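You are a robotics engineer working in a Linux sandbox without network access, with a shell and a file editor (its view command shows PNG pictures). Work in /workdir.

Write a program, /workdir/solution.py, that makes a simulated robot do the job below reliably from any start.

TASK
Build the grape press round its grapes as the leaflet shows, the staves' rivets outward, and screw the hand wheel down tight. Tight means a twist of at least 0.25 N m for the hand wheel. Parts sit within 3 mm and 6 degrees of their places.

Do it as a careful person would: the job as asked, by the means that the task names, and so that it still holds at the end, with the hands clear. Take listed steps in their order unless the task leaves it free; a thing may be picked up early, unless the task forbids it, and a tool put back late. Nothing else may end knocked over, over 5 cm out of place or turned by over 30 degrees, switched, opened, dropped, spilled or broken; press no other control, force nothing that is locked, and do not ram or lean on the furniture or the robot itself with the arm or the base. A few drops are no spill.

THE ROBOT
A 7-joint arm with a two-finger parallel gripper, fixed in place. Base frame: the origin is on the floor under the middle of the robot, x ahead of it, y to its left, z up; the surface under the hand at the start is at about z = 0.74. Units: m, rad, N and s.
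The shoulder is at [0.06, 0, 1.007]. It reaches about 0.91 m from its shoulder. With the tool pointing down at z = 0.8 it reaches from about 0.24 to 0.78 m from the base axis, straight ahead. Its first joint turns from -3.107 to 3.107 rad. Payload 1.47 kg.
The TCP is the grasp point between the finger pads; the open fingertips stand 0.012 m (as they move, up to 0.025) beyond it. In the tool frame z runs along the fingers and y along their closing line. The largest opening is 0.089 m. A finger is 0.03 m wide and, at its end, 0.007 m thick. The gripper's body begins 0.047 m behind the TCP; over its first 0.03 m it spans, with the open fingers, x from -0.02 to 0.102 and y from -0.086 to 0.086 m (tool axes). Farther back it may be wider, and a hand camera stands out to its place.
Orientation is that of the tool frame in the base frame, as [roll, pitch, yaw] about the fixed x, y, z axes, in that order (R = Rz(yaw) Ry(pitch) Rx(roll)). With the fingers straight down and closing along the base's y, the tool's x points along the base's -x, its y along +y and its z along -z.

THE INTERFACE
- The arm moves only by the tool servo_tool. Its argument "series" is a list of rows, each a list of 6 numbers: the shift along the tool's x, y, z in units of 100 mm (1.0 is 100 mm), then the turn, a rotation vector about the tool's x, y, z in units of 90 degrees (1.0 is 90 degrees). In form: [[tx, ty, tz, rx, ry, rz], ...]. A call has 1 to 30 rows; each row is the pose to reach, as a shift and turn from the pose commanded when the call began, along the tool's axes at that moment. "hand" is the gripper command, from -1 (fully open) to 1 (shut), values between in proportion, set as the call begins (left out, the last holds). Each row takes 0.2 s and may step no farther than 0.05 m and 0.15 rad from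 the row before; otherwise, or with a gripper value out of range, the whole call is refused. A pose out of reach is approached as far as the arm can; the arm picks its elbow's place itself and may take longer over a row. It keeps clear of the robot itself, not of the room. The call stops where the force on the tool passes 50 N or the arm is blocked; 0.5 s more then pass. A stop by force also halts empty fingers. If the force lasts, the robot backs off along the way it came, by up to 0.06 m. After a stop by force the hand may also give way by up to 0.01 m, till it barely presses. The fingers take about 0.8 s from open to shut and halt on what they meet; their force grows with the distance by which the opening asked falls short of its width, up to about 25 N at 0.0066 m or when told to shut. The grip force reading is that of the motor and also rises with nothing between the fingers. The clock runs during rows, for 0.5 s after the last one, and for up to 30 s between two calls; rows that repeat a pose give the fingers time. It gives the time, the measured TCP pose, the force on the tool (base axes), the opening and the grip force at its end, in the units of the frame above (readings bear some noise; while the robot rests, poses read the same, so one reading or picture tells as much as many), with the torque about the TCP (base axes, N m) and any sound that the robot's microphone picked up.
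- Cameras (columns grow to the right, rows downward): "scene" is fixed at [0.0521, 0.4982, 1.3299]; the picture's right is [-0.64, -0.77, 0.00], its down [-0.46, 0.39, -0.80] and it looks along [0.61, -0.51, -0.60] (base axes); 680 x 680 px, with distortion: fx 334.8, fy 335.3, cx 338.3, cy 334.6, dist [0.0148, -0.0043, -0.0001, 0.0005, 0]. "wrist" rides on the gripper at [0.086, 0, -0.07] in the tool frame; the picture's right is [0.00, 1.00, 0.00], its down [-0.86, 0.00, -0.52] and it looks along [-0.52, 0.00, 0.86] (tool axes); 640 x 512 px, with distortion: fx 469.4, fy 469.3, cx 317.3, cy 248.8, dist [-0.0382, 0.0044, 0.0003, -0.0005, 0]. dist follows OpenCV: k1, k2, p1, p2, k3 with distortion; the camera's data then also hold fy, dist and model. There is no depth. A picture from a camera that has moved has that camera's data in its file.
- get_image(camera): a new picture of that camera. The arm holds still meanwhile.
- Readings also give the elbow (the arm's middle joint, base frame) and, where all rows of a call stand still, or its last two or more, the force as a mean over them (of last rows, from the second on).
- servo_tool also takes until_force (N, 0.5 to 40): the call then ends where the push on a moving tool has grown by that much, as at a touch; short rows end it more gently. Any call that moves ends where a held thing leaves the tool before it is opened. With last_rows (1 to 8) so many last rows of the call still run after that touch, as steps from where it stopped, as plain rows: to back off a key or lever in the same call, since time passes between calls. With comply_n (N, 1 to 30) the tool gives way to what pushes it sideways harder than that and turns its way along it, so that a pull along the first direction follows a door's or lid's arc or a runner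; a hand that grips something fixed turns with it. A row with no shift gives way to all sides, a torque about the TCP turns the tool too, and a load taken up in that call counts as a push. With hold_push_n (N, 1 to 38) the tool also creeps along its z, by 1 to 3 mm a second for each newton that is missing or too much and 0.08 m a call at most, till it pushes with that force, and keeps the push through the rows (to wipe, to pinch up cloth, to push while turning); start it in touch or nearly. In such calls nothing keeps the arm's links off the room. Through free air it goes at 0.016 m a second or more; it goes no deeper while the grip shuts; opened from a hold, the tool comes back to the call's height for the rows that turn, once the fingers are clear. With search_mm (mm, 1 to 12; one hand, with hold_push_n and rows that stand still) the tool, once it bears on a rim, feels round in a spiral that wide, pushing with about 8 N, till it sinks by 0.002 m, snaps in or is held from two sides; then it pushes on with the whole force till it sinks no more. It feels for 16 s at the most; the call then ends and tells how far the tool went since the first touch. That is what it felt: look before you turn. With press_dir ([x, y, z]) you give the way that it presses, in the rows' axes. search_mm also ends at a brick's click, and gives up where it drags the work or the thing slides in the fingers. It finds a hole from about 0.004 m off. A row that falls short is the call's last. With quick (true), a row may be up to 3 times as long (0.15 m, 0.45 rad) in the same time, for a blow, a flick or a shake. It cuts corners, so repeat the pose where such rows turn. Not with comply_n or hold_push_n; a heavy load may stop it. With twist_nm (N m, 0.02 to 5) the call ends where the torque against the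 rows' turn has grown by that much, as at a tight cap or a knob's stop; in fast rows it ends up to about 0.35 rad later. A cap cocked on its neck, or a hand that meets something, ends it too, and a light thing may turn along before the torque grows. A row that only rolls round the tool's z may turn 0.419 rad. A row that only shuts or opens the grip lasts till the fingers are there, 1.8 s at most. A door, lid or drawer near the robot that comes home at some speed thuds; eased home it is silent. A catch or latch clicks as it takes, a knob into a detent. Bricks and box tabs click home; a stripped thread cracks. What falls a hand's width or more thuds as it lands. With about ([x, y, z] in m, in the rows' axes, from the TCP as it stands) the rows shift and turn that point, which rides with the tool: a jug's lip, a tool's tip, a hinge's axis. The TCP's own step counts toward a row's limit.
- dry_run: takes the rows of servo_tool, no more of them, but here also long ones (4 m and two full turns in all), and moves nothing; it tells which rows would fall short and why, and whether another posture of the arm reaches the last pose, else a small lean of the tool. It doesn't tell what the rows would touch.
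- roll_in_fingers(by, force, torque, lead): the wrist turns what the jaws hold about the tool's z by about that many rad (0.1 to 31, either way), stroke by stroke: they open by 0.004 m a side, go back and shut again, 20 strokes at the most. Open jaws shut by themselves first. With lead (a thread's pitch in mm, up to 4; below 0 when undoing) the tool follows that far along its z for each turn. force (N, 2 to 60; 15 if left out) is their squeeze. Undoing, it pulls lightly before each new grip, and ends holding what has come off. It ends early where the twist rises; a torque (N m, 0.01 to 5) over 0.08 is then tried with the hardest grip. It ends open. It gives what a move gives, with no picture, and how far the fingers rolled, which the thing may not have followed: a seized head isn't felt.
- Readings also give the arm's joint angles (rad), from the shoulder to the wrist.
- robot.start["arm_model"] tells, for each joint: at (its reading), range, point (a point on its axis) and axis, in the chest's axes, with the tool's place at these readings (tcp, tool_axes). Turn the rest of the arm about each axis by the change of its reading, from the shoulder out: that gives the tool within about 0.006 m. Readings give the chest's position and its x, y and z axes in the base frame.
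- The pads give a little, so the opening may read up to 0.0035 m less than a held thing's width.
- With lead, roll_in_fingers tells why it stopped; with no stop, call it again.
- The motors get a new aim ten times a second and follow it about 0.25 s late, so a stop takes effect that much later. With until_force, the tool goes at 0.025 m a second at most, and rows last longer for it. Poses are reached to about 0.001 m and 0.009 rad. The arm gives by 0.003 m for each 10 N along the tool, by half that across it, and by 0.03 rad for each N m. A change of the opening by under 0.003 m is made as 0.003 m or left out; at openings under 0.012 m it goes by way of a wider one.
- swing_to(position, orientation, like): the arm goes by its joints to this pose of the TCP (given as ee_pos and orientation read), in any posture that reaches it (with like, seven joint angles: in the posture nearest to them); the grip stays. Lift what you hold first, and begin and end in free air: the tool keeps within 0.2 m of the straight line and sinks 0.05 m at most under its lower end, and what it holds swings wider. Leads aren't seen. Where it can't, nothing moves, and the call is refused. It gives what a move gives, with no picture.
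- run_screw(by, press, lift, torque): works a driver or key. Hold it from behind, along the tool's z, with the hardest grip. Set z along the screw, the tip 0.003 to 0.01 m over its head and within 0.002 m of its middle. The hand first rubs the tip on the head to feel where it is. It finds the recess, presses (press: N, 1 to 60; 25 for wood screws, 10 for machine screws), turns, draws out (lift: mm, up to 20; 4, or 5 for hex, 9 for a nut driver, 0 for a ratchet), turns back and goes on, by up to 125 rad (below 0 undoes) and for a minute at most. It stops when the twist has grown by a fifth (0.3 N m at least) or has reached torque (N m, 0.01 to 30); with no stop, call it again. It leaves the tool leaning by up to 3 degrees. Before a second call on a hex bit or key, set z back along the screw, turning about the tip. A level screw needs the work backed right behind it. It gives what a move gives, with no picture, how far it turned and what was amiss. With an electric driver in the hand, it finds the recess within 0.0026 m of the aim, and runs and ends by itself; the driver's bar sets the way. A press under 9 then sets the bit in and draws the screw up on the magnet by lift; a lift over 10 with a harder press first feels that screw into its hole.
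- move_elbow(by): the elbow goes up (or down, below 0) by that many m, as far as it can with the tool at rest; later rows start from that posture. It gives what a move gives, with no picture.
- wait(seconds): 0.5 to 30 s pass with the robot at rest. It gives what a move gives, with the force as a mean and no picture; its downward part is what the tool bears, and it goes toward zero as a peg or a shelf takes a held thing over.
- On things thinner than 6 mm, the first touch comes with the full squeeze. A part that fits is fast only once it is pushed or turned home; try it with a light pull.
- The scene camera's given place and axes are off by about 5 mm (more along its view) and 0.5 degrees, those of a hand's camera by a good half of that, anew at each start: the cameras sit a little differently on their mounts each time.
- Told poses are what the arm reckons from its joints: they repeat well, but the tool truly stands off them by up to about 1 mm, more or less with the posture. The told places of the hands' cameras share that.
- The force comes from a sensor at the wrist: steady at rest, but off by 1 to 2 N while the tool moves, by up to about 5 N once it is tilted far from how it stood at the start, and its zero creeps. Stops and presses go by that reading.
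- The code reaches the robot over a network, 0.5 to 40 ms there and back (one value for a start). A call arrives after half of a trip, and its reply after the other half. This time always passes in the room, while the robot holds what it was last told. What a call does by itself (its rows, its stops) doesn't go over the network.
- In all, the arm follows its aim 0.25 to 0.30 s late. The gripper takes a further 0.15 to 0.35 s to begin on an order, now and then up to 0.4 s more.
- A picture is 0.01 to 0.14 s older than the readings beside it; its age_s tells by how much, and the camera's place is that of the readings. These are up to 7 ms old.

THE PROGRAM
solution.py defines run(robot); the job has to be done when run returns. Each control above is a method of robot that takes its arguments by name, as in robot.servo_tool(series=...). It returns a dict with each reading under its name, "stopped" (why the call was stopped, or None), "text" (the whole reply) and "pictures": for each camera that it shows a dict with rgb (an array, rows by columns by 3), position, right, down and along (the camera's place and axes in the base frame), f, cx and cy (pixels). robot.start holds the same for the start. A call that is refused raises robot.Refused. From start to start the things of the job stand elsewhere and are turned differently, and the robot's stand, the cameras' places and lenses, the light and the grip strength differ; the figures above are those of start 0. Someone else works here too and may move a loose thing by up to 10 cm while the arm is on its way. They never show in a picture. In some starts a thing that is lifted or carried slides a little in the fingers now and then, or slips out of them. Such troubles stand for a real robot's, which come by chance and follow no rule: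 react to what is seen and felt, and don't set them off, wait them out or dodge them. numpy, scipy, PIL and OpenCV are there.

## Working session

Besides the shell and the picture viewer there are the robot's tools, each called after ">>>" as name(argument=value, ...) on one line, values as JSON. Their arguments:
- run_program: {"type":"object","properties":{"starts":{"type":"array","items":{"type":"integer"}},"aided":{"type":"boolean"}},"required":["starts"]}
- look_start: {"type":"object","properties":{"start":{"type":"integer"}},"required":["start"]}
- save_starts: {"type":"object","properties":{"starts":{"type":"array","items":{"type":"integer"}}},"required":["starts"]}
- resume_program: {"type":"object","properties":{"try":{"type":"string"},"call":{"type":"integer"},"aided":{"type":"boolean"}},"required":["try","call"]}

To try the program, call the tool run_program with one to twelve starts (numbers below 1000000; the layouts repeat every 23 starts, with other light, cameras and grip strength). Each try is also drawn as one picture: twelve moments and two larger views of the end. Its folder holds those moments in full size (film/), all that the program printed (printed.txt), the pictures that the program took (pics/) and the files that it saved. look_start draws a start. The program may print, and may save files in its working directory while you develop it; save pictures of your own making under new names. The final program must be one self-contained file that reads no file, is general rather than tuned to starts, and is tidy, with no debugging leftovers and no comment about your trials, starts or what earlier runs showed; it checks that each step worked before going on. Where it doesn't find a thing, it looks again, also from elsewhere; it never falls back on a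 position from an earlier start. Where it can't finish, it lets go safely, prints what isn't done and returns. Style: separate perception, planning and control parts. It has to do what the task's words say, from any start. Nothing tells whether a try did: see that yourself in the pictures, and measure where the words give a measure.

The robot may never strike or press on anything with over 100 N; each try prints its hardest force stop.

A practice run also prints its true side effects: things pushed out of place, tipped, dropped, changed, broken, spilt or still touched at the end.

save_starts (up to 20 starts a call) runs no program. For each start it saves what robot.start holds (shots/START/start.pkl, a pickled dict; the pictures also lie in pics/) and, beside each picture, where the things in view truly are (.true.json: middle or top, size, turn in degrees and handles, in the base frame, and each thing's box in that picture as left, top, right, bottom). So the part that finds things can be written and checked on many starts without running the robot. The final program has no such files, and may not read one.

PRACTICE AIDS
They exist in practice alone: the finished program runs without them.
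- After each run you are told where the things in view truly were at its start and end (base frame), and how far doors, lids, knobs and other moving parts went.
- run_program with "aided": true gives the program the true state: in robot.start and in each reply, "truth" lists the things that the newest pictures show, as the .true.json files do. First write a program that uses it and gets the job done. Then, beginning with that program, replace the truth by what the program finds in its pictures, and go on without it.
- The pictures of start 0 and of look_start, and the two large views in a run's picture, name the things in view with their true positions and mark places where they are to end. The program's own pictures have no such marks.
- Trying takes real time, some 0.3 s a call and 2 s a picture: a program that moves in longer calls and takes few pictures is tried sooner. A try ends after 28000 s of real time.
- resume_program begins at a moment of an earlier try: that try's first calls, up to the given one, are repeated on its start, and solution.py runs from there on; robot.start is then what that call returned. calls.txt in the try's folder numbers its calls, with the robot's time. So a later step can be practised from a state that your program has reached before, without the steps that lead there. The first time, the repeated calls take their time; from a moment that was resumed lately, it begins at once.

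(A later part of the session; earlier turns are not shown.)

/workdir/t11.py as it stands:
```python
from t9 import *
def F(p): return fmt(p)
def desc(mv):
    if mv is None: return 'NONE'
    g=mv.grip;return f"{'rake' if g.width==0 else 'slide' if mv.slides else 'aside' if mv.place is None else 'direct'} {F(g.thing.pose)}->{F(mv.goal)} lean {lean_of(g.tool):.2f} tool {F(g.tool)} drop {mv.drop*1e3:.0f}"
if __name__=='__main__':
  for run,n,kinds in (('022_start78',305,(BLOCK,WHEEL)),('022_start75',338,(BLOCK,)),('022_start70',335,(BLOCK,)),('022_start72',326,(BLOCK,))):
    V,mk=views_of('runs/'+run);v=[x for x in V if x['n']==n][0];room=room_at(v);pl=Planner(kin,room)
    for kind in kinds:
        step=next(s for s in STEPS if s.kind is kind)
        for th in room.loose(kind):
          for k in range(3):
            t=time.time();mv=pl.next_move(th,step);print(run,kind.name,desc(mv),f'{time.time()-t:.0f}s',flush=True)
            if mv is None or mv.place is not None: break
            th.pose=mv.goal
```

```bash
cd /workdir; head -330 src/c_*.py
```

```text
# ======================================================================================
# Perception: pictures
# ======================================================================================

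# Each colour as ranges of hue (degrees), saturation and log brightness against the bare table.
COLOURS = {
    "purple": ((14, 60), (0.15, 9), (-9, 9)),
    "red": ((-18, 12), (0.25, 9), (-9, 9)),
    "dark wood": ((-45, -20), (0.13, 0.47), (-9, 0.1)),
    "oak": ((-62, -41), (0.22, 9), (-9, 9)),
    "pale wood": ((-66, -42), (0.18, 0.62), (-9, 9)),
    "brass": ((-100, -66), (0.2, 9), (-9, 9)),
    "ivory": ((-999, 999), (-1, 0.2), (-0.7, 9)),
    "print": ((-999, 999), (0.16, 9), (-9, 9)),
}
LOOKS_LIKE = {"oak": "pale wood", "pale wood": "oak"}


def within(values, limits, softness):
    """1 well inside the limits, 0 well outside, a ramp between."""
    return np.clip(np.minimum(values - limits[0], limits[1] - values) / softness + 0.5, 0, 1)


def table_colour(pictures):
    """The colour of the bare table, which fills most of the pictures."""
    pixels = np.vstack([cv2.resize(picture["rgb"], (80, 64), interpolation=cv2.INTER_AREA)[:38]
                        for picture in pictures]).reshape(-1, 3).astype(float)
    colour = np.median(pixels, axis=0)
    for _ in range(3):
        casts = np.ptp(np.log((pixels + 5) / (colour + 5)), axis=1)
        colour = np.median(pixels[casts <= np.median(casts)], axis=0)
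    return colour


def fill_hull(image, pixels, value):
    hull = cv2.convexHull(np.round(np.clip(pixels, -2000, 2000) * 8).astype(np.int32))
    cv2.fillConvexPoly(image, hull, value, shift=3)


class View:
    """A picture of the wrist camera, free of distortion and colour cast."""

    def __init__(self, picture, white, mount, tool, opening):
        self.lens = np.array([[picture["f"], 0, picture["cx"]],
                              [0, picture["fy"], picture["cy"]], [0, 0, 1.0]])
        axes = np.column_stack([picture["right"], picture["down"], picture["along"]])
        self.told = Pose(picture["position"], turn(turn_vector(axes)))
        self.camera = self.told * mount
        self.tool = tool
        self.fingers = finger_shape(round(opening / MM))
        self.size = np.array(picture["rgb"].shape[1::-1])
        maps = cv2.initUndistortRectifyMap(self.lens, np.array(picture["dist"], float), None,
                                           self.lens, tuple(self.size.tolist()), cv2.CV_32FC1)
        rgb = (picture["rgb"] / white).astype(np.float32)
        self.rgb = cv2.remap(rgb, *maps, cv2.INTER_CUBIC, borderMode=cv2.BORDER_REPLICATE)
        self.burnt = self.rgb[..., 0] * white[0] > 246      # where the red is cut off
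        self.shares = {}

    @cached_property
    def tones(self):
        """Hue, saturation and log brightness of each pixel."""
        red, green, blue = cv2.split(np.log(cv2.GaussianBlur(self.rgb, (0, 0), 1).clip(0) + 0.03))
        return (np.degrees(np.arctan2(blue - green, red - green)),
                np.hypot(blue - green, red - green), green)

    @cached_property
    def contrast(self):
        """Brightness and two colour differences, for finding edges."""
        mixing = np.array([[0.3, 0.6, 0.1], [1.5, -1.5, 0], [0, -1.5, 1.5]], np.float32)
        return cv2.GaussianBlur(self.rgb @ mixing.T, (0, 0), 0.6)

    def share(self, colour):
        """How well each pixel matches the colour, from 0 to 1."""
        if colour not in self.shares:
            hue, saturation, brightness = self.tones
            if colour in ("pale wood", "oak"):
                hue = np.where(self.burnt, np.maximum(hue, -54), hue)
            ramps = map(within, (hue, saturation, brightness), COLOURS[colour], (8, 0.08, 0.3))
            self.shares[colour] = np.prod(list(ramps), axis=0).astype(np.float32)
        return self.shares[colour]

    def project(self, points, camera=None):
        seen = (camera or self.camera).inverse()(points) @ self.lens.T
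        return seen[:, :2] / np.maximum(seen[:, 2:], 5 * MM)

    def frames(self, points, border=4):
        pixels = self.project(points)
        return np.all((pixels > border) & (pixels < self.size - border), axis=1)

    def shows(self, points, things):
        """Which points lie in the picture, with neither a finger nor a thing before them."""
        shown = self.frames(points)
        for shape, pose, margin in [(self.fingers, self.tool, 0.3 * MM)] + [
                (thing.shape, thing.pose, -0.4 * MM) for thing in things]:
            local = pose.inverse()
            shown[shown] = ~shape.hides(local(points[shown]), local(self.camera.p), margin)
        return shown

    def sample(self, image, points):
        return cv2.remap(image, np.float32(self.project(points)[None]), None, cv2.INTER_LINEAR)[0]

    def uncovered(self, things, colours=None):
        """1 where the picture shows neither the fingers nor a part of the things in those colours."""
        mask = np.ones(self.size[::-1], np.uint8)
        for shape, pose in [(self.fingers, self.tool)] + [(t.shape, t.pose) for t in things]:
            for solid in shape.solids_in(colours):
                fill_hull(mask, self.project(pose(solid.corners)), 0)
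        return cv2.erode(mask, np.ones((5, 5), np.uint8)).astype(np.float32)

    def depths(self, things, colours=None):
        """How far away the things, or their parts in those colours, are at each pixel."""
        depths = np.full(self.size[::-1] // 2, 9.0, np.float32)
        for thing in things:
            points = thing.pose(thing.shape.surface(3 * MM, colours))
            points = points[self.frames(points, 0)]
            columns, rows = (self.project(points) / 2).astype(int).T
            np.minimum.at(depths, (rows, columns), np.linalg.norm(points - self.camera.p, axis=1))
        depths = cv2.morphologyEx(depths, cv2.MORPH_OPEN, np.ones((5, 5), np.uint8))
        return cv2.resize(depths, tuple(self.size.tolist()), interpolation=cv2.INTER_NEAREST)

    def unexplained(self, colour, things):
        """How well each pixel matches the colour, where none of the things shows that colour."""
        colours = (colour, LOOKS_LIKE.get(colour))
        screened = np.uint8(self.depths(things, colours) > self.depths(things) + 12 * MM)
        screened = cv2.erode(screened, np.ones((9, 9), np.uint8)) * self.uncovered([])
        return self.share(colour) * np.maximum(self.uncovered(things, colours), screened)

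    def from_above(self, image, corner, cell, size):
        """The image laid on the level plane through corner; columns run along x, rows along y."""
        plane = np.column_stack([(cell, 0, 0), (0, cell, 0), corner - self.camera.p])
        return cv2.warpPerspective(image, self.lens @ self.camera.R.T @ plane, tuple(size),
                                   flags=cv2.INTER_LINEAR | cv2.WARP_INVERSE_MAP)


# ======================================================================================
# Perception: finding a thing by its coloured silhouette
# ======================================================================================

class Finder:
    """Looks for things in some views, leaving out what the known things cover."""

    CORNER, CELL, SIZE = np.array([0.15, -0.85, TABLE]), 5 * MM, (170, 340)     # a grid over the table

    def __init__(self, views, known):
        self.views = views
        self.masks = [view.uncovered(known) for view in views]

    def near(self, kind, guess, reach, swings):
        """The best score and pose within reach of a guess, turned by one of the swings."""
        shape, middle = kind.shape, guess(kind.shape.middle)
        cell = max(1.5 * MM, shape.radius / 45, reach / 25)
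        steps = int(reach / cell)
        poses = [nudged(guess, middle, (0, 0, 0, 0, 0, swing)) for swing in swings]
        agreement, sight = np.stack([self.votes(view, mask, kind, poses, middle, cell, steps)
                                     for view, mask in zip(self.views, self.masks)], axis=1)
        scores = agreement.sum(axis=0) / (sight.sum(axis=0) + 0.05)
        scores *= np.clip(sight.max(axis=0) / 0.7, 0, 1)
        best, row, column = np.unravel_index(scores.argmax(), scores.shape)
        shift = np.array([column - steps, row - steps, 0]) * cell
        return float(scores.max()), poses[best].shifted(shift)

    @staticmethod
    def votes(view, mask, kind, poses, middle, cell, steps):
        """For each pose and shift: the colours' agreement, and the share that is in sight."""
        eye, solids = view.camera.p, kind.shape.solids
        rays = np.array([pose(kind.shape.corners) for pose in poses]) - eye
        votes = np.zeros((2, len(poses), 2 * steps + 1, 2 * steps + 1), np.float32)
        if rays[..., 2].max() > -0.03 or not view.frames(middle[None], -60)[0]:
            return votes
        shadows = (eye + rays * ((middle[2] - eye[2]) / rays[..., 2:]))[..., :2]
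        low = shadows.min(axis=(0, 1)) - 4 * cell
        size = ((shadows.max(axis=(0, 1)) - low) / cell).astype(int) + 5
        patch = (np.r_[low - steps * cell, middle[2]], cell, (size + 2 * steps).tolist())
        sight = view.from_above(mask, *patch)
        signs = {colour: view.from_above(view.share(colour), *patch) * 2 * sight - sight
                 for colour in kind.colours}
        cuts = np.cumsum([len(solid.corners) for solid in solids])
        for k, shadow in enumerate((shadows - low) / cell):
            labels = np.zeros(size[::-1], np.uint8)
            for solid, corners in zip(solids, np.split(shadow, cuts)):
                fill_hull(labels, corners, (kind.colours + [solid.colour]).index(solid.colour) + 1)
            for label, colour in enumerate(kind.colours, 1):
                inside = (labels == label).astype(np.float32)
                around = cv2.dilate(inside, np.ones((7, 7), np.uint8)) - inside
                inside, around = inside / (inside.sum() + 1), around / (around.sum() + 1)
                votes[0, k] += cv2.matchTemplate(signs[colour], inside - around, cv2.TM_CCORR)
                votes[1, k] += cv2.matchTemplate(sight, inside + around, cv2.TM_CCORR)
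        return votes / (2 * len(kind.colours))

    def colour_map(self, colour, height):
        """Which cells of the level grid at that height show the colour in most views."""
        patch = (self.CORNER + UP * height, self.CELL, self.SIZE)
        shown, sight = np.sum([[view.from_above(view.share(colour) * mask, *patch),
                                view.from_above(mask, *patch)]
                               for view, mask in zip(self.views, self.masks)], axis=0)
        return shown > 0.6 * sight + 0.1

    def coloured_spots(self, kind, tile):
        """The middles of those tiles of the table that show something of the kind's colour."""
        cells, stride = self.colour_map(kind.colours[-1], kind.shape.middle[2]), round(tile / self.CELL)
        area = cv2.boxFilter(np.float32(cells), -1, (stride, stride), normalize=False) * self.CELL ** 2
        area = cv2.dilate(area, np.ones((round(kind.shape.radius / self.CELL),) * 2, np.uint8))
        return [self.CORNER + np.array([column, row, 0]) * stride * self.CELL
                for row, column in np.argwhere(area[::stride, ::stride] > (14 * MM) ** 2)]

    def anywhere(self, kind, yaws=None, tile=0.12):
        """Scores and poses, best first, of such things as stand somewhere on the table."""
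        if yaws is None:
            yaws = np.arange(0, 2 * np.pi / kind.folds - 0.01, np.pi / 12)
        rough = [self.near(kind, Pose((*(spot - kind.shape.middle)[:2], TABLE)), tile * 0.6, yaws)
                 for spot in self.coloured_spots(kind, tile)]
        return distinct(kind, [self.near(kind, pose, 20 * MM, np.linspace(-0.2, 0.2, 9))
                               for _, pose in distinct(kind, rough)[:4]])


class TableTop:
    """The table reaches as far as its bare colour is seen round the things that stand on it."""

    def __init__(self, views, things):
        top = np.uint8(ndimage.binary_opening(Finder(views, []).colour_map("ivory", 0.0), iterations=3))
        fill_hull(top, self.cells(np.vstack([thing.pose(thing.shape.corners) for thing in things])), 1)
        patches, _ = ndimage.label(ndimage.binary_closing(top, iterations=4))
        top = ndimage.binary_fill_holes(patches == np.argmax(np.bincount(patches[patches > 0])))
        self.distances = ndimage.distance_transform_edt(top) * Finder.CELL

    @staticmethod
    def cells(points):
        return (np.atleast_2d(points) - Finder.CORNER)[:, :2] / Finder.CELL

    def inland(self, points):
        """How far the points are from the table's edges; 0 beyond them."""
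        return ndimage.map_coordinates(self.distances, self.cells(points).T[::-1], order=1)


def distinct(kind, finds):
    """The finds, best first, without the poorer ones at the same place."""
    kept = []
    for score, pose in sorted(finds, key=lambda find: -find[0]):
        if all(np.linalg.norm(pose(kind.shape.middle) - other(kind.shape.middle))
               > kind.shape.radius / 2 for _, other in kept):
            kept.append((score, pose))
    return kept


# ======================================================================================
# Perception: fitting a thing's edges
# ======================================================================================

@dataclass
class Matches:
    """Where a picture shows some of a shape's edge points."""
    pixels: np.ndarray
    normals: np.ndarray
    weights: np.ndarray
    due: np.ndarray           # which of the edges ought to show


def match_edges(view, camera, shape, pose, index, reach):
    """Looks across each edge, up to reach pixels either way, for a step that fits it."""
    points, along, face_a, face_b = (shape.edges[index] @ pose.R.T).transpose(1, 0, 2)
    points = points + pose.p
    sight = unit(camera.p - points)
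    facing_a, facing_b = np.sum(face_a * sight, axis=1), np.sum(face_b * sight, axis=1)
    crease = np.minimum(facing_a, facing_b) > 0
    a_first = np.where(crease, face_a[:, 2] > face_b[:, 2], facing_a > facing_b)[:, None]
    outward = np.where(a_first, 1, -1) * (face_b - face_a)
    pixels = view.project(points, camera)
    tangents = unit(view.project(points + along * 1e-4, camera) - pixels)
    normals = tangents[:, ::-1] * (1, -1)
    beyond = np.where(a_first, face_a, face_b)
    outward = outward - beyond * np.sum(outward * beyond, axis=1, keepdims=True)
    normals *= np.sign(np.sum(normals * (view.project(points + outward * 1e-4, camera) - pixels),
                              axis=1, keepdims=True))
    offsets = np.arange(-reach - 2.5, reach + 2.6, 0.5)
    lines = pixels[:, None] + offsets[:, None] * normals[:, None]

    def profile(image):
        return np.mean([cv2.remap(image, np.float32(lines + side * tangents[:, None]), None,
                                  cv2.INTER_LINEAR) for side in (-1.5, 0, 1.5)], axis=0)

    share = np.zeros(lines.shape[:2])
    for colour in set(shape.edge_colours[index]):
        chosen = shape.edge_colours[index] == colour
        share[chosen] = profile(view.share(colour))[chosen]
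    contrast = profile(view.contrast)
    change = contrast[:, 5:-3] - contrast[:, 3:-5]
    strength = np.linalg.norm(change, axis=2)
    inner, outer = share[:, :-10], share[:, 10:]
    sharp = (np.abs(face_a[:, 2] - face_b[:, 2]) > 0.5)[:, None]
    fitting = np.where(crease[:, None], sharp * (change[:, 1:-1, 0] < 0) * (0.5 + outer / 2),
                       1 - 0.85 * outer) * inner
    before, at, after = strength[:, :-2], strength[:, 1:-1], strength[:, 2:]
    offsets = offsets[5:-5]
    merit = fitting * np.sqrt(at) * (at >= after) * (at > before)
    best = np.arange(len(index)), np.argmax(merit * np.exp(-(offsets / reach) ** 2 / 2), axis=1)
    bend = np.minimum(before[best] - 2 * at[best] + after[best], -1e-6)
    found = offsets[best[1]] + np.clip((before[best] - after[best]) / bend / 4, -0.5, 0.5)
    seen = np.maximum(facing_a, facing_b) > 0.05
    weights = np.clip(merit[best] / 0.3 - 0.15, 0, 1) * seen
    return Matches(pixels + normals * found[:, None], normals, weights, seen & (~crease | sharp[:, 0]))


def fit_edges(views, kind, others, model, spreads, reaches):
    """Fits the parameters of model(x) -> (thing's pose, correction of the camera).

    They start at 0 with the given spreads. Returns them and the share of edges that fit."""
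    shape, x = kind.shape, np.zeros(len(spreads))
    first = Thing(kind, model(x)[0])
    indices = [np.flatnonzero(view.shows(first.pose(shape.edges[:, 0]), others + [first]))
               for view in views]
    shown = [(view, index) for view, index in zip(views, indices) if len(index)]
    if not shown:
        return x, 0.0

    def misses(x):
        pose, correction = model(x)
        return np.concatenate([
            np.sum((view.project(pose(shape.edges[index, 0]), view.camera * correction)
                    - match.pixels) * match.normals, axis=1)
            for (view, index), match in zip(shown, matches)])

    for reach in reaches:
        pose, correction = model(x)
        matches = [match_edges(view, view.camera * correction, shape, pose, index, reach)
                   for view, index in shown]
        weights = np.concatenate([match.weights for match in matches])
        miss = misses(x)
        slopes = np.column_stack([(misses(x + step) - miss) / 0.01
```

```bash
cd /workdir; tail -n +331 src/c_*.py; cat dbg.py; cat ev.sh lg.sh t10.py t14.py
```

```text
                                  for step in np.diag(spreads) * 0.01])
        start, scaled = x / spreads, x / spreads
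        for _ in range(6):
            rest = miss + slopes @ (scaled - start)
            trust = 0.25 * weights / (1 + (rest / max(0.7, reach / 4)) ** 2)
            scaled = scaled - np.linalg.solve(slopes.T * trust @ slopes + np.eye(len(x)),
                                              slopes.T @ (trust * rest) + scaled)
        x = scaled * spreads
    right = (weights > 0) & (np.abs(misses(x)) < 1.2)
    return x, float(right.sum() / (sum(match.due.sum() for match in matches) + 5))


def refine(views, thing, others, spread=(5 * MM, 5 * MM, 0, 0, 0, 0.1), reaches=(8, 5, 3, 2)):
    """The thing's pose by its edges, and how well they fit."""
    def model(x):
        return nudged(thing.pose, thing.middle, x), Pose()

    x, fit = fit_edges(views, thing.kind, others, model, np.array(spread) + 1e-9, reaches)
    return model(x)[0], fit


def seat_pose(views, thing, others):
    """The pose of a part that lies flat, at or a little beside where it ought to, and the fit."""
    def fitted(x, y, yaw):
        start = Thing(thing.kind, nudged(thing.pose, thing.middle, (x, y, 0, 0, 0, yaw)))
        return refine(views, start, others, (3 * MM, 3 * MM, 0, 0, 0, 0.05), (14, 10, 6, 4, 2, 2))

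    pose, fit = fitted(0, 0, 0)
    if fit > 0.65:
        return pose, fit
    shifts = (0, -8 * MM, 8 * MM)
    rival = max((fitted(*start) for start in product(shifts, shifts, (0, -0.3, 0.3))),
                key=lambda find: find[1])
    return rival if rival[1] > fit + 0.12 else (pose, fit)


def socket_fit(views, stave, others):
    """How well the edges of a stave fit that stands on its socket's floor and may lean a little."""
    def model(x):
        return nudged(stave.pose, stave.pose(UP * 10 * MM), x), Pose()

    spreads = np.array([0.7 * MM, 0.7 * MM, 0.3 * MM, 0.02, 0.02, 0.02])
    return fit_edges(views, STAVE, others, model, spreads, (8, 5, 3, 2))[1]


class Silhouette:
    """Weighs poses of a thing near a spot: by the area (m2) of its outline that shows a colour
    which no known thing explains, less the area that shows another colour."""

    def __init__(self, views, known, kind, spot):
        self.views, self.shape, self.votes = views, kind.shape, []
        for view in views:
            colour, distance = kind.colours[0], np.linalg.norm(spot - view.camera.p)
            lit = within(view.tones[2], (-1.15, 9), 0.4)
            votes = view.unexplained(colour, known) - (1 - view.share(colour)) * lit
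            votes *= view.uncovered([]) * (view.depths(known) > distance)
            self.votes.append(votes * (distance / view.lens[0, 0]) ** 2 / len(views))

    def score(self, pose):
        total = 0.0
        for view, votes in zip(self.views, self.votes):
            mask = np.zeros(votes.shape, np.uint8)
            for solid in self.shape.solids:
                fill_hull(mask, view.project(pose(solid.corners)), 1)
            total += cv2.mean(votes, mask)[0] * cv2.countNonZero(mask)
        return total

    def best(self, finds, favours):
        """Of some poses and their edges' fits, the best by both measures and by its favour."""
        scores = np.array([self.score(pose) for pose, _ in finds])
        area, ample = max(scores.max(), (10 * MM) ** 2), (22 * MM) ** 2
        merits = (np.array([fit for _, fit in finds]) + 2 * scores / area) * min(area / ample, 1)
        return finds[np.argmax(merits + favours)]


def hold_seen(view, grip, others):
    """The tool in the frame of the thing that it holds.

    The thing may have slid down between the pads or swung about their closing line, and a
    stave may face the other way."""
    kind, expected = grip.thing.kind, grip.hold.inverse()
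    pads, down = UP * (fingertip(grip.width) - 10 * MM), -UP @ view.tool.R
    outline = Silhouette([view], others, kind, view.tool(pads))

    def slid(slide, swing):
        return nudged(expected, pads, np.r_[down * slide, 0, swing, 0])

    def best_swing(slide):
        return max(np.arange(-grip.play, grip.play, 0.025), key=lambda swing: outline.score(
            view.tool * slid(slide, swing)) - abs(swing) * (5 * MM) ** 2)

    def fitted(start, slack=1):
        spreads = np.array([0.6 * MM, 0.4 * MM, 0.5 * MM * slack, 0.01, 0.012 * slack, 0.012])
        x, fit = fit_edges([view], kind, [], lambda x: (view.tool * nudged(start, pads, x), Pose()),
                           spreads, (10, 6, 4, 3, 2))
        return view.tool * nudged(start, pads, x), fit

    finds = [fitted(expected)] + [fitted(slid(slide, swing), 3) for slide in np.arange(-6, 20, 2) * MM
                                  for swing in (0, best_swing(slide))]
    if kind is STAVE:
        finds.append(fitted(nudged(expected, pads, np.r_[0, 0, 0, expected.R[:, 2] * np.pi])))
    return outline.best(finds, 0.15 * (np.arange(len(finds)) == 0))[0].inverse() * view.tool


def colour_seen(views, thing, others):
    """How much of the thing shows its colour, in the view that shows least of it."""
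    points, shares = thing.pose(thing.shape.core), [1.0]
    for view in views:
        shown = points[view.shows(points, others)]
        if len(shown) > len(points) / 10:
            shares.append(view.sample(view.share(thing.kind.colours[0]), shown).mean())
    return float(min(shares))


def calibrate(views, press, others):
    """The press's pose and the camera's true seat, from views all round the press."""
    def model(x):
        return press.pose * Pose.flat(x[0], x[1], 0, x[2]), Pose.twist(x[3:])

    spreads = np.array([10 * MM, 10 * MM, 0.1] + [3 * MM] * 3 + [0.01] * 3)
    x, fit = fit_edges(views, press.kind, others, model, spreads, (14, 10, 7, 5, 3, 2, 2))
    return *model(x), fit


# ======================================================================================
# Perception: small marks that tell which way round a thing stands
# ======================================================================================

def spout_and_feet_seen(views, pose):
    """How red it is where a press at this pose has its spout and its feet."""
    foot = level(rectangle(104, 114, -8, 8), 5)
    marks = [foot @ turn(UP * k * 2 * np.pi / 3) for k in range(3)]
    marks.append(np.array([(-120, 0, 30), (-124, 0, 30), (-128, 0, 30)]))
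    cover, total = [Thing(PRESS, pose.raised(-6 * MM))], 0.0
    for mark in marks:
        points = pose(mark * MM)
        reds = np.concatenate([view.sample(view.share("red"), points)[view.shows(points, cover)]
                               for view in views])
        total += reds.sum() / (len(reds) + 1)
    return total


def rivets_seen(views, staves, others):
    """Over 0 where the staves' rivets show as grey spots, under 0 where they ought to but don't."""
    total = weight = 0.0
    for view in views:
        for stave in staves:
            points = stave.pose(np.array([(7, 0, 69), (7, -8, 69), (7, 8, 69)]) * MM)
            facing = unit(view.camera.p - points[0]) @ stave.pose.R[:, 0]
            if facing > 0.2 and view.shows(points, others + staves).all():
                rivet, *wood = view.sample(view.tones[1], points)
                total += facing * (min(wood) - rivet - 0.04)
                weight += facing
    return total / (weight + 0.2)


# ======================================================================================
# Perception: finding a thing that lies anyhow
# ======================================================================================

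class Carving:
    """A box of cells over the table; a cell counts where all views show a colour that no known
    thing explains, and counts against where a view sees through it."""

    HEIGHT = 0.21

    def __init__(self, views, known, table, kind, centre, reach, cell):
        self.views, self.known, self.kind, self.cell = views, known, kind, cell
        self.low = np.array([centre[0] - reach, centre[1] - reach, TABLE - cell / 2])
        size = (np.array([2 * reach, 2 * reach, self.HEIGHT]) / cell).astype(int)
        self.points = self.low + np.indices(size).reshape(3, -1).T * cell
        votes, sight = np.sum([self.votes(view, kind.colours[0]) for view in views], axis=0)
        seen = (sight > 0) & (table.inland(self.points) > 0)
        self.field = np.where(seen, votes / (sight + 1.5), -0.3).reshape(size)
        if kind is HOOP:                      # its wall is hardly thicker than a cell
            self.field = ndimage.grey_dilation(self.field, size=3)
        self.field[:, :, 0] = -2

    def votes(self, view, colour):
        votes = view.unexplained(colour, self.known) - 2 * (1 - view.share(colour))
        depths = view.depths(self.known) * view.uncovered([])
        pixels = view.project(self.points).round().astype(int).clip(0, view.size - 1).T[::-1]
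        shown = view.frames(self.points) & (np.linalg.norm(self.points - view.camera.p, axis=1)
                                            < depths[tuple(pixels)] + 2 * MM)
        return np.array([votes[tuple(pixels)] * shown, shown])

    def bright_spots(self):
        """The spots with most of the colour, the brightest first."""
        blurred = ndimage.gaussian_filter(self.field.clip(0), 10 * MM / self.cell).ravel()
        for _ in range(3):
            spot = self.points[blurred.argmax()]
            if blurred.max() > 0.01:
                yield spot
            blurred[np.linalg.norm(self.points - spot, axis=1) < 90 * MM] = 0

    def scores(self, middles, axes):
        core = self.kind.shape.core[:120] - self.kind.shape.middle
        cells = (middles[:, None] + core @ axes.transpose(0, 2, 1) - self.low) / self.cell
        values = ndimage.map_coordinates(self.field, cells.reshape(-1, 3).T, order=1, cval=-2)
        return values.reshape(len(middles), -1).mean(axis=1) - (middles[:, 2] - TABLE) / 2

    def rough_poses(self, count=20000, kept=40, trials=30):
        """Poses that fill the counting cells, best first, by random search."""
        shape, random = self.kind.shape, np.random.default_rng(0)
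        chances = self.field.clip(0).ravel() ** 2 + 1e-12
        seeds = random.choice(self.points, count, p=chances / chances.sum())
        faces = Rotation.create_group("O")[random.integers(24, size=count)]
        axes = (turn(random.normal(size=(count, 3)) * random.choice([0.05, 0.5], (count, 1)))
                @ turn(np.outer(random.uniform(0, 2 * np.pi, count), UP)) @ faces.as_matrix())
        middles = seeds - np.einsum("nij,nj->ni", axes, random.choice(shape.core - shape.middle, count))
        best = np.argsort(-self.scores(middles, axes))[:kept]
        middles, axes = middles[best], axes[best]
        for stride in np.geomspace(12 * MM, 1 * MM, 30):
            steps = random.normal(size=(kept, trials, 6)) * stride * (random.random((kept, trials, 6)) < 0.5)
            steps[:, 0] = 0
            middles = (middles[:, None] + steps[..., :3]).reshape(-1, 3)
            axes = turn(steps[..., 3:].reshape(-1, 3) * 1.5 / shape.radius) @ axes.repeat(trials, axis=0)
            scores = self.scores(middles, axes).reshape(kept, trials)
            best = np.arange(kept) * trials + scores.argmax(axis=1)
            middles, axes = middles[best], axes[best]
        return [Pose(middles[k] - axes[k] @ shape.middle, axes[k])
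                for k in np.argsort(-scores.max(axis=1))]

    def starting_poses(self):
        """The rough poses every way round; the best of them also as they would lie flat."""
        kind, starts = self.kind, []
        poses = self.rough_poses()
        quarter = np.eye(3)[kind.shape.half_size.argmax()] * np.pi / 2
        flat = [kind.settled(kind.rolled(poses[0], quarter * k)) for k in (0, 1)]
        for pose, turning in product(flat + poses, (0 * X, np.pi * X, np.pi * Y, np.pi * UP)):
            start = kind.right_side_up(kind.rolled(pose, turning))
            if not any(near(start, other, 6 * MM, 0.25) for other in starts):
                starts.append(start)
        return starts[:36]

    def could_rest(self, pose):
        """Whether a thing at that pose is over the table, and touches it or a known thing."""
        points = pose(self.kind.shape.surface(4 * MM))
        gaps = [thing.shape.distance(thing.pose.inverse()(points)).min() for thing in self.known
                if np.linalg.norm(thing.middle - points[0]) < thing.shape.radius + 0.2]
        height = points[:, 2].min() - TABLE
        return height > -5 * MM and min(height, *gaps, 1) < 6 * MM

    def best_pose(self):
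        """The pose that fits the pictures best, or None if even that fits poorly."""
        kind, views, known = self.kind, self.views, self.known

        def fitted(start):
            spread = (4 * MM, 4 * MM, 4 * MM, 0.15, 0.15, 0.15)
            return refine(views, Thing(kind, start), known, spread, (12, 8, 5, 3, 2, 2))

        finds = [find for find in map(fitted, self.starting_poses()) if self.could_rest(find[0])]
        if not finds:
            return None
        spot = max(finds, key=lambda find: find[1])[0](kind.shape.middle)
        outline = Silhouette(views, known, kind, spot)
        pose, fit = outline.best(finds, [0.25 * (pose.R[2, 2] > -0.8) for pose, _ in finds])
        if fit < 0.25 or outline.score(pose) < (10 * MM) ** 2:
            return None
        if kind is STAVE:
            other, _ = fitted(kind.rolled(pose, np.pi * UP))
            rivets = [rivets_seen(views, [Thing(kind, way)], known) for way in (pose, other)]
            pose = other if rivets[1] > rivets[0] + 0.02 else pose
        if near(kind.settled(pose), pose, 4 * MM, 0.06):
            pose, _ = refine(views, Thing(kind, kind.settled(pose)), known, reaches=(3, 2, 2))
        return pose


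# ---------------------------------------------------------------- DEBUG TAIL
import pickle as _pk, json as _js, time as _tm
_log=open('log.txt','w',buffering=1); _S={'n':0,'t':0,'views':[],'room':None,'truth':None}
_print=print
def L(*a): _print(f"[{_S['n']} t{_S['t']:.0f}]",*a,file=_log)
def print(*a):
    L('PRINT',*a);_S['p']=_S.get('p',0)+1
    if _S['p']<5 or 'Not done' in str(a[0]) or 'is built' in str(a[0]): _print(f"[{_S['n']}]",*[str(x)[:110] for x in a])
def F(p): return f'({p.p[0]*1e3:.1f},{p.p[1]*1e3:.1f},{(p.p[2]-TABLE)*1e3:.1f},{np.degrees(p.yaw):.1f},t{np.degrees(p.tilt):.1f})'
def D(a,b,c=np.zeros(3)): return f'd{((a(c)-b(c))*1e3).round(1).tolist()}r{np.degrees(turn_vector(a.R@b.R.T)).round(1).tolist()}'
_call=Arm.call
def _c(self,control,**k):
    _S['n']+=1
    try: return _call(self,control,**k)
    finally:
        r=self.reading;_S['t']=r['time']
        L(' ',control,len(k.get('series',[])),{a:(round(b,2) if isinstance(b,float) else b) for a,b in k.items() if a not in('series','position','like','orientation')},F(self.pose),'w%.1f'%(r['grip_width']*1e3),'F',r['force'],r['ft_torque'],'J3 %.1f'%r['joint angles'][2],r['stopped'] or '',*[f'SOUND {v}' for a,v in r.items() if 'sound' in a and v])
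Arm.call=_c
def _pic(self):
    _S['n']+=1;r=self.robot.get_image(camera='wrist');_S['truth']=r.get('truth')
    room=_S['room'];_S['views'].append(dict(n=_S['n'],tool=(self.pose.p,self.pose.R),opening=self.opening,truth=r.get('truth'),white=_S['scout'].white,mount=(_S['scout'].mount.p,_S['scout'].mount.R),things=[(t.kind.name,t.pose.p,t.pose.R,t.place is not None) for t in room.things]))
    _pk.dump(_S['views'],open('views.pkl','wb'));L('  picture');return r['pictures']['wrist']
Arm.picture=_pic
def _wrap(o,name,after):
    f=getattr(o,name) if not isinstance(o,dict) else o[name]
    def g(*a,**k):
        t=_tm.process_time();r=f(*a,**k);s=after(r,*a,**k)
        if s: L(name,s,f'{_tm.process_time()-t:.1f}s')
        return r
    o.__setitem__(name,g) if isinstance(o,dict) else setattr(o,name,g)
def _init(r,self,arm,pl): _S['room']=pl.room;_S['scout']=self
_wrap(Scout,'__init__',_init)
_wrap(Finder,'near',lambda r,s,k,g,reach,sw: len(s.views)<3 and f'{k.name} {r[0]:.2f} {D(r[1],g)}')
_wrap(Finder,'anywhere',lambda r,s,k,*a: f'{k.name} '+' '.join(f'{x:.2f}{F(p)}' for x,p in r[:3]))
def _hs(r,v,g,o):
    k,h,w=g.thing.kind,g.hold,g.width
    _S['views'][-1]['hold']=(k.name,h.p,h.R,w,r.p,r.R);_pk.dump(_S['views'],open('views.pkl','wb'))
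    return f'{k.name} origin {D(r.inverse(),h.inverse())} at pads {D(r.inverse(),h.inverse(),h(UP*0.014))}'
_wrap(globals(),'hold_seen',_hs)
_wrap(globals(),'calibrate',lambda r,*a: f'{F(r[0])} {(r[1].p*1e3).round(1)} {(turn_vector(r[1].R)*1e3).round(1)} {r[2]:.2f}')
_wrap(globals(),'rivets_seen',lambda r,*a: f'{r:.2f}')
_wrap(Planner,'next_move',lambda r,s,t,*a: f'{t.kind.name} '+('NONE' if r is None else f'from {F(t.pose)} lean {lean_of(r.grip.tool):.2f} roll {roll_of(r.grip.tool):.1f} open {r.grip.opening*1e3:.0f} esc {np.round(r.grip.escape,3)} to {F(r.goal)} drop {r.drop*1e3:.0f} {"ASIDE" if r.place is None else ""}{"SLIDE" if r.slides else ""}'))
_wrap(Builder,'height_left',lambda r,*a: f'left {r*1e3:.1f}')
_wrap(Builder,'thread_catches',lambda r,*a: f'CAUGHT {r}')
_wrap(Builder,'lower',lambda r,*a,**k: f'left {r*1e3:.1f}')
_wrap(globals(),'colour_seen',lambda r,v,t,o: r<0.85 and f'{t.kind.name} {r:.2f}')
def _tr(pose,kind):
    T=[t for v in _S['views'][-6:] for t in v['truth'] or [] if 'centre' in t]
    if not T: return ''
    m=pose(kind.shape.middle);t=min(T,key=lambda t:np.linalg.norm(m-t['centre']))
    return f" | truth {t['name'][:12]} d{((m-t['centre'])*1e3).round(1).tolist()} yaw {t.get('yaw')} tilt {t.get('tilt')}"
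_wrap(Carving,'best_pose',lambda r,s: f'{s.kind.name} '+(f'{F(r)} up {r.R[2].round(2).tolist()}{_tr(r,s.kind)}' if r else 'NONE'))
_wrap(globals(),'seat_pose',lambda r,v,t,o: f'{t.kind.name} n{len(v)} fit {r[1]:.2f} {D(r[0],t.pose,t.shape.middle)}{_tr(r[0],t.kind)}')
_wrap(Room,'note_place',lambda r,s,t: not r and f'{t.kind.name} NOT IN PLACE')
_wrap(Planner,'clearing_move',lambda r,s,t: f'{t.kind.name} {F(t.pose)} ASIDE '+(F(r.goal) if r else 'NONE'))
_wrap(Scout,'relocate',lambda r,s,t,v,reach,sw: len(v)>2 and f'REFRESH {t.kind.name} {r} {F(t.pose)}')
_wrap(Planner,'parking_move',lambda r,s,g: f'{g.thing.kind.name} '+(F(r.goal) if r else 'NONE'))
_refine=refine
def refine(v,t,*a,**k):
    r=_refine(v,t,*a,**k)
    if __import__('sys')._getframe(1).f_code.co_name not in ('fitted','best_pose'): L('refine',f'{t.kind.name} {F(r[0])} fit {r[1]:.2f} {D(r[0],t.pose,t.shape.middle)}')
    return r
_lg=Builder.let_go
def _letgo(self,m):
    if m.tipped: L('release',D(self.arm.pose*m.grip.hold.inverse(),m.goal,m.grip.thing.shape.middle),'held',m.grip.hold.p[0].round(3),'drop',m.drop)
    return _lg(self,m)
Builder.let_go=_letgo
_wrap(globals(),'socket_fit',lambda r,v,t,o: r<0.4 and f'{r:.2f} {F(t.pose)}')
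#!/bin/bash
# ev.sh RUN [FROM TO]
awk -v a=${2:-0} -v b=${3:-99999} '{n=substr($1,2)+0; if(n>=a&&n<=b) print}' runs/*$1/log.txt | grep -E "PRINT|INJECTED|best_pose|ASIDE|NONE|SLIDE|parking|NOT IN|height_left|socket_fit|SOUND" | sed "s/ t[0-9]*\]/]/; s/, /,/g; s/ [0-9].[0-9]s$//; s/esc \[0.\? 0.\? 0.\?\]//; s/ up \[[^]]*\]//; s/next_move //; s/ drop 0//; s/,t0.0//g; s/| truth oak stave/| T/; s/  */ /g" | cut -c1-170 | awk '{k=$0; sub(/^\[[0-9]*\]/,"",k); if(k!=p) print; p=k}'
#!/bin/bash
# lg.sh RUN FROM TO
awk -v a=$2 -v b=$3 '{n=substr($1,2)+0; if(n>=a&&n<=b) print}' runs/*$1/log.txt | grep -v '  picture' | cut -c1-200 | sed "s/ t[0-9]*\]/]/; s/servo_tool/s/; s/ \[[-0-9., ]*\] J3 [-0-9.]*//; s/stopped in row \([0-9]*\): the force on the tool changed.*/touch\1/; s/, /,/g; s/ [0-9.]*s$//; s/'until_force': /uf/; s/'hand': /h/; s/origin.*at pads//; s/esc \[0. 0. 0.\]//; s/  */ /g"
from inhand import *
d='runs/'+sys.argv[1];V,mk=views_of(d);ims=[]
for n in map(int,sys.argv[2:]):
    v=min(V,key=lambda v:abs(v['n']-n));view=mk(v);ims.append(draw(view,[Thing(KINDS[a],Pose(b,c)) for a,b,c,_ in v['things']]))
save('a',grid(ims,min(3,len(ims))))
from t11 import *
run,a,b,name=sys.argv[1],int(sys.argv[2]),int(sys.argv[3]),sys.argv[4]
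V,mk=views_of('runs/'+run);vs=[v for v in V if a<=v['n']<=b];room=room_at(vs[-1]);views=[mk(v) for v in vs];kind=KINDS[name]
known=room.things
T=[t for t in vs[0]['truth'] if name.split()[-1] in t['name']];print([(t['centre'],t.get('tilt')) for t in T][:2])
t=time.time();cv=Carving(views,known,room.table,kind,room.press.middle,0.33,6*MM);spots=list(cv.bright_spots());print(spots,time.time()-t)
spot=spots[0]
t=time.time();cv=Carving(views,known,room.table,kind,spot,2*kind.shape.radius+15*MM,3*MM);print(time.time()-t)
rp=cv.rough_poses();print([(F(p),round(p.tilt,2)) for p in rp[:4]],cv.scores(np.array([p(kind.shape.middle) for p in rp]),np.array([p.R for p in rp])).round(2)[:12],time.time()-t)
p=cv.best_pose();print(p and (F(p),p.tilt,p(kind.shape.middle),colour_seen(views,Thing(kind,p),known)),time.time()-t)
ims=[draw(v,[Thing(kind,p or rp[0])]) for v in views[:3]]+[np.uint8(np.dstack([v.unexplained(kind.colours[0],known)]*3)*255) for v in views[:3]]
save('a',grid(ims,3)[::1,::1])
th=room.add(kind,p);pl=Planner(kin,room);step=next(s for s in STEPS if s.kind is kind)
for k in range(3):
    t=time.time();mv=pl.next_move(th,step);print(desc(mv),mv and mv.grip.escape,f'{time.time()-t:.0f}s',flush=True)
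    if mv is None or mv.place is not None: break
    th.pose=mv.goal
```

```bash
cd /workdir; ./ev.sh 036_start177 | head -40; echo; ./lg.sh 036_start177 100 140
```

```text
[85] PRINT stave: the part left the fingers
[122] best_pose stave (578.0,75.9,11.3,149.4,t89.2) | T d[0.4,-0.2,-0.4] yaw -176.0 tilt 90
[122] note_place stave NOT IN PLACE
[122] stave from (578.0,75.9,11.3,149.4,t89.2) lean 0.38 roll 2.1 open 0 to (526.3,28.7,10.3,149.4,t89.2) ASIDESLIDE
[128] stave from (577.6,76.4,11.3,150.1,t89.2) lean 0.38 roll 2.1 open 0 to (526.5,28.5,10.3,150.1,t89.2) ASIDESLIDE
[132] stave from (526.5,28.5,10.3,150.1,t89.2) lean 0.80 roll 0.1 open 0 to (475.5,-19.4,9.3,150.1,t89.2) ASIDESLIDE
[156] best_pose stave (533.9,32.8,12.7,-3.0,t86.4) | T d[0.2,-0.0,0.2] yaw 160.0 tilt 91
[175] best_pose stave NONE
[196] PRINT stave: it isn't where it was seen
[362] PRINT looking round: there is no clear path
[367] best_pose stave NONE
[370] PRINT looking round: there is no clear path
[379] best_pose stave NONE
[423] PRINT looking round: there is no clear path
[423] best_pose stave NONE
[426] PRINT looking round: there is no clear path
[426] best_pose stave NONE
[429] PRINT looking round: there is no clear path
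[438] best_pose stave NONE
[481] PRINT looking round: there is no clear path
[486] best_pose stave NONE
[489] PRINT looking round: there is no clear path
[489] best_pose stave NONE
[489] PRINT no stave was found
[492] PRINT Not done: stave,hoop,half plate,dark block,cross block,washer,hand wheel.

[100] s 2 {} (583.5,-57.3,328.7,-87.5,t0.1) w88.8 F [0.1,0.0,0.1] 
[102] s 2 {} (583.3,-57.3,343.4,-87.5,t0.1) w88.8 F [0.2,-0.2,0.2] 
[103] s 9 {h-1.0} (546.6,3.2,342.8,-133.3,t11.5) w88.8 F [0.1,0.1,0.0] 
[104] colour_seen rack 0.73
[104] refine rack (641.6,-247.8,0.0,-82.9,t0.0) fit 0.54 d[-2.1,5.4,0.0]r[0.0,0.0,-1.9]
[104] relocate REFRESH rack True (641.6,-247.8,0.0,-82.9,t0.0)
[105] s 25 {h-1.0} (540.9,63.1,342.7,7.4,t28.6) w88.8 F [0.1,0.0,-0.2] 
[106] s 3 {} (541.0,63.8,261.0,7.8,t28.7) w88.8 F [-0.3,0.1,0.0] 
[108] s 18 {h-1.0} (552.1,161.5,261.2,99.2,t0.2) w88.8 F [0.2,-0.4,0.1] 
[109] s 2 {} (552.1,160.4,244.1,99.1,t0.4) w88.8 F [0.2,-0.2,-0.2] 
[111] s 2 {} (551.7,160.1,258.5,99.1,t0.4) w88.8 F [0.1,-0.1,-0.2] 
[112] s 9 {h-1.0} (528.1,94.1,258.1,145.1,t11.3) w88.8 F [0.0,0.0,0.0] 
[114] s 22 {h-1.0} (633.9,76.0,258.6,7.3,t6.7) w88.8 F [0.0,0.0,0.0] 
[115] s 2 {} (632.6,76.5,254.1,7.8,t6.9) w88.8 F [-0.1,0.1,-0.1] 
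[117] s 14 {h-1.0} (576.4,-27.4,253.8,-84.0,t0.1) w88.8 F [0.0,-0.1,-0.1] 
[118] s 2 {} (577.1,-26.2,243.3,-83.9,t0.3) w88.8 F [0.2,0.0,0.4] 
[120] s 2 {} (577.7,-26.4,258.7,-83.9,t0.3) w88.8 F [0.2,-0.1,0.0] 
[121] s 9 {h-1.0} (537.2,31.5,258.7,-129.8,t11.2) w88.8 F [0.2,0.1,-0.2] 
[122] rivets_seen 0.00
[122] rivets_seen 0.31
[122] best_pose stave (578.0,75.9,11.3,149.4,t89.2) up [1.0,-0.05,-0.01] | truth oak stave d[0.4,-0.2,-0.4] yaw -176.0 tilt 90
[122] colour_seen stave 0.74
[122] note_place stave NOT IN PLACE
[122] next_move stave from (578.0,75.9,11.3,149.4,t89.2) lean 0.38 roll 2.1 open 0 esc [0 0 0] to (526.3,28.7,10.3,149.4,t89.2) drop 0 ASIDESLIDE
[123] s 5 {} (537.7,31.3,429.8,-129.9,t11.2) w88.8 F [0.2,-0.1,-0.2] 
[124] s 24 {h-1.0} (589.2,35.6,429.7,3.5,t34.1) w88.8 F [0.0,-0.1,-0.2] 
[125] swing_to 0 {} (589.4,35.4,430.0,3.7,t34.5) w88.8 F [-0.1,0.2,-0.3] 
[126] s 22 {h1.0} (572.8,97.8,430.6,132.6,t21.7) w0.0 F [0.3,0.2,-0.5] 
[127] s 8 {} (571.7,97.5,108.2,132.5,t22.0) w0.0 F [0.2,0.3,-0.2] 
[128] near stave 0.78 d[0.0,0.0,0.0]r[0.0,0.0,0.0]
[128] refine stave (577.6,76.4,11.3,150.1,t89.2) fit 0.55 d[0.1,-0.0,-0.0]r[0.0,0.0,0.7]
[128] next_move stave from (577.6,76.4,11.3,150.1,t89.2) lean 0.38 roll 2.1 open 0 esc [0 0 0] to (526.5,28.5,10.3,150.1,t89.2) drop 0 ASIDESLIDE
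[129] s 2 {h1.0} (573.2,98.2,108.7,133.1,t21.6) w0.0 F [0.1,0.2,-0.3] 
[130] s 16 {uf5.0} (572.8,98.5,39.1,132.9,t21.7) w0.0 F [0.2,0.0,-0.3] 
[131] s 17 {uf15.0} (518.7,47.5,39.3,133.1,t21.5) w0.0 F [-0.1,0.1,0.1] 
[132] s 3 {} (517.7,47.6,129.9,133.1,t21.5) w0.0 F [-0.2,-0.1,-0.4] 
[132] next_move stave from (526.5,28.5,10.3,150.1,t89.2) lean 0.80 roll 0.1 open 0 esc [0 0 0] to (475.5,-19.4,9.3,150.1,t89.2) drop 0 ASIDESLIDE
[133] s 22 {h1.0} (515.5,46.2,129.4,13.9,t45.9) w0.0 F [0.4,-0.2,-0.3] 
[134] s 2 {} (515.2,46.6,107.7,12.8,t46.0) w0.0 F [0.1,0.2,-0.1] 
[135] near stave 0.01 d[-4.0,8.3,0.0]r[0.0,0.0,5.7]
[135] refine stave (526.4,28.7,10.3,150.1,t89.2) fit 0.00 d[-0.2,0.2,0.0]r[0.0,-0.0,0.0]
[136] s 9 {} (515.2,45.9,429.8,12.7,t46.1) w0.0 F [0.0,0.4,0.0] 
[137] s 4 {h1.0} (587.8,54.0,429.3,5.4,t34.4) w0.0 F [0.1,0.3,-0.3] 
[138] swing_to 0 {} (587.0,53.9,429.5,6.0,t34.5) w0.0 F [0.1,0.3,0.1] 
[139] s 5 {h-1.0} (460.1,-9.0,429.3,-1.5,t28.8) w88.8 F [0.3,0.0,-0.4] 
[140] s 5 {} (458.6,-7.9,287.3,-1.2,t28.2) w88.8 F [0.2,0.0,-0.1] 
```

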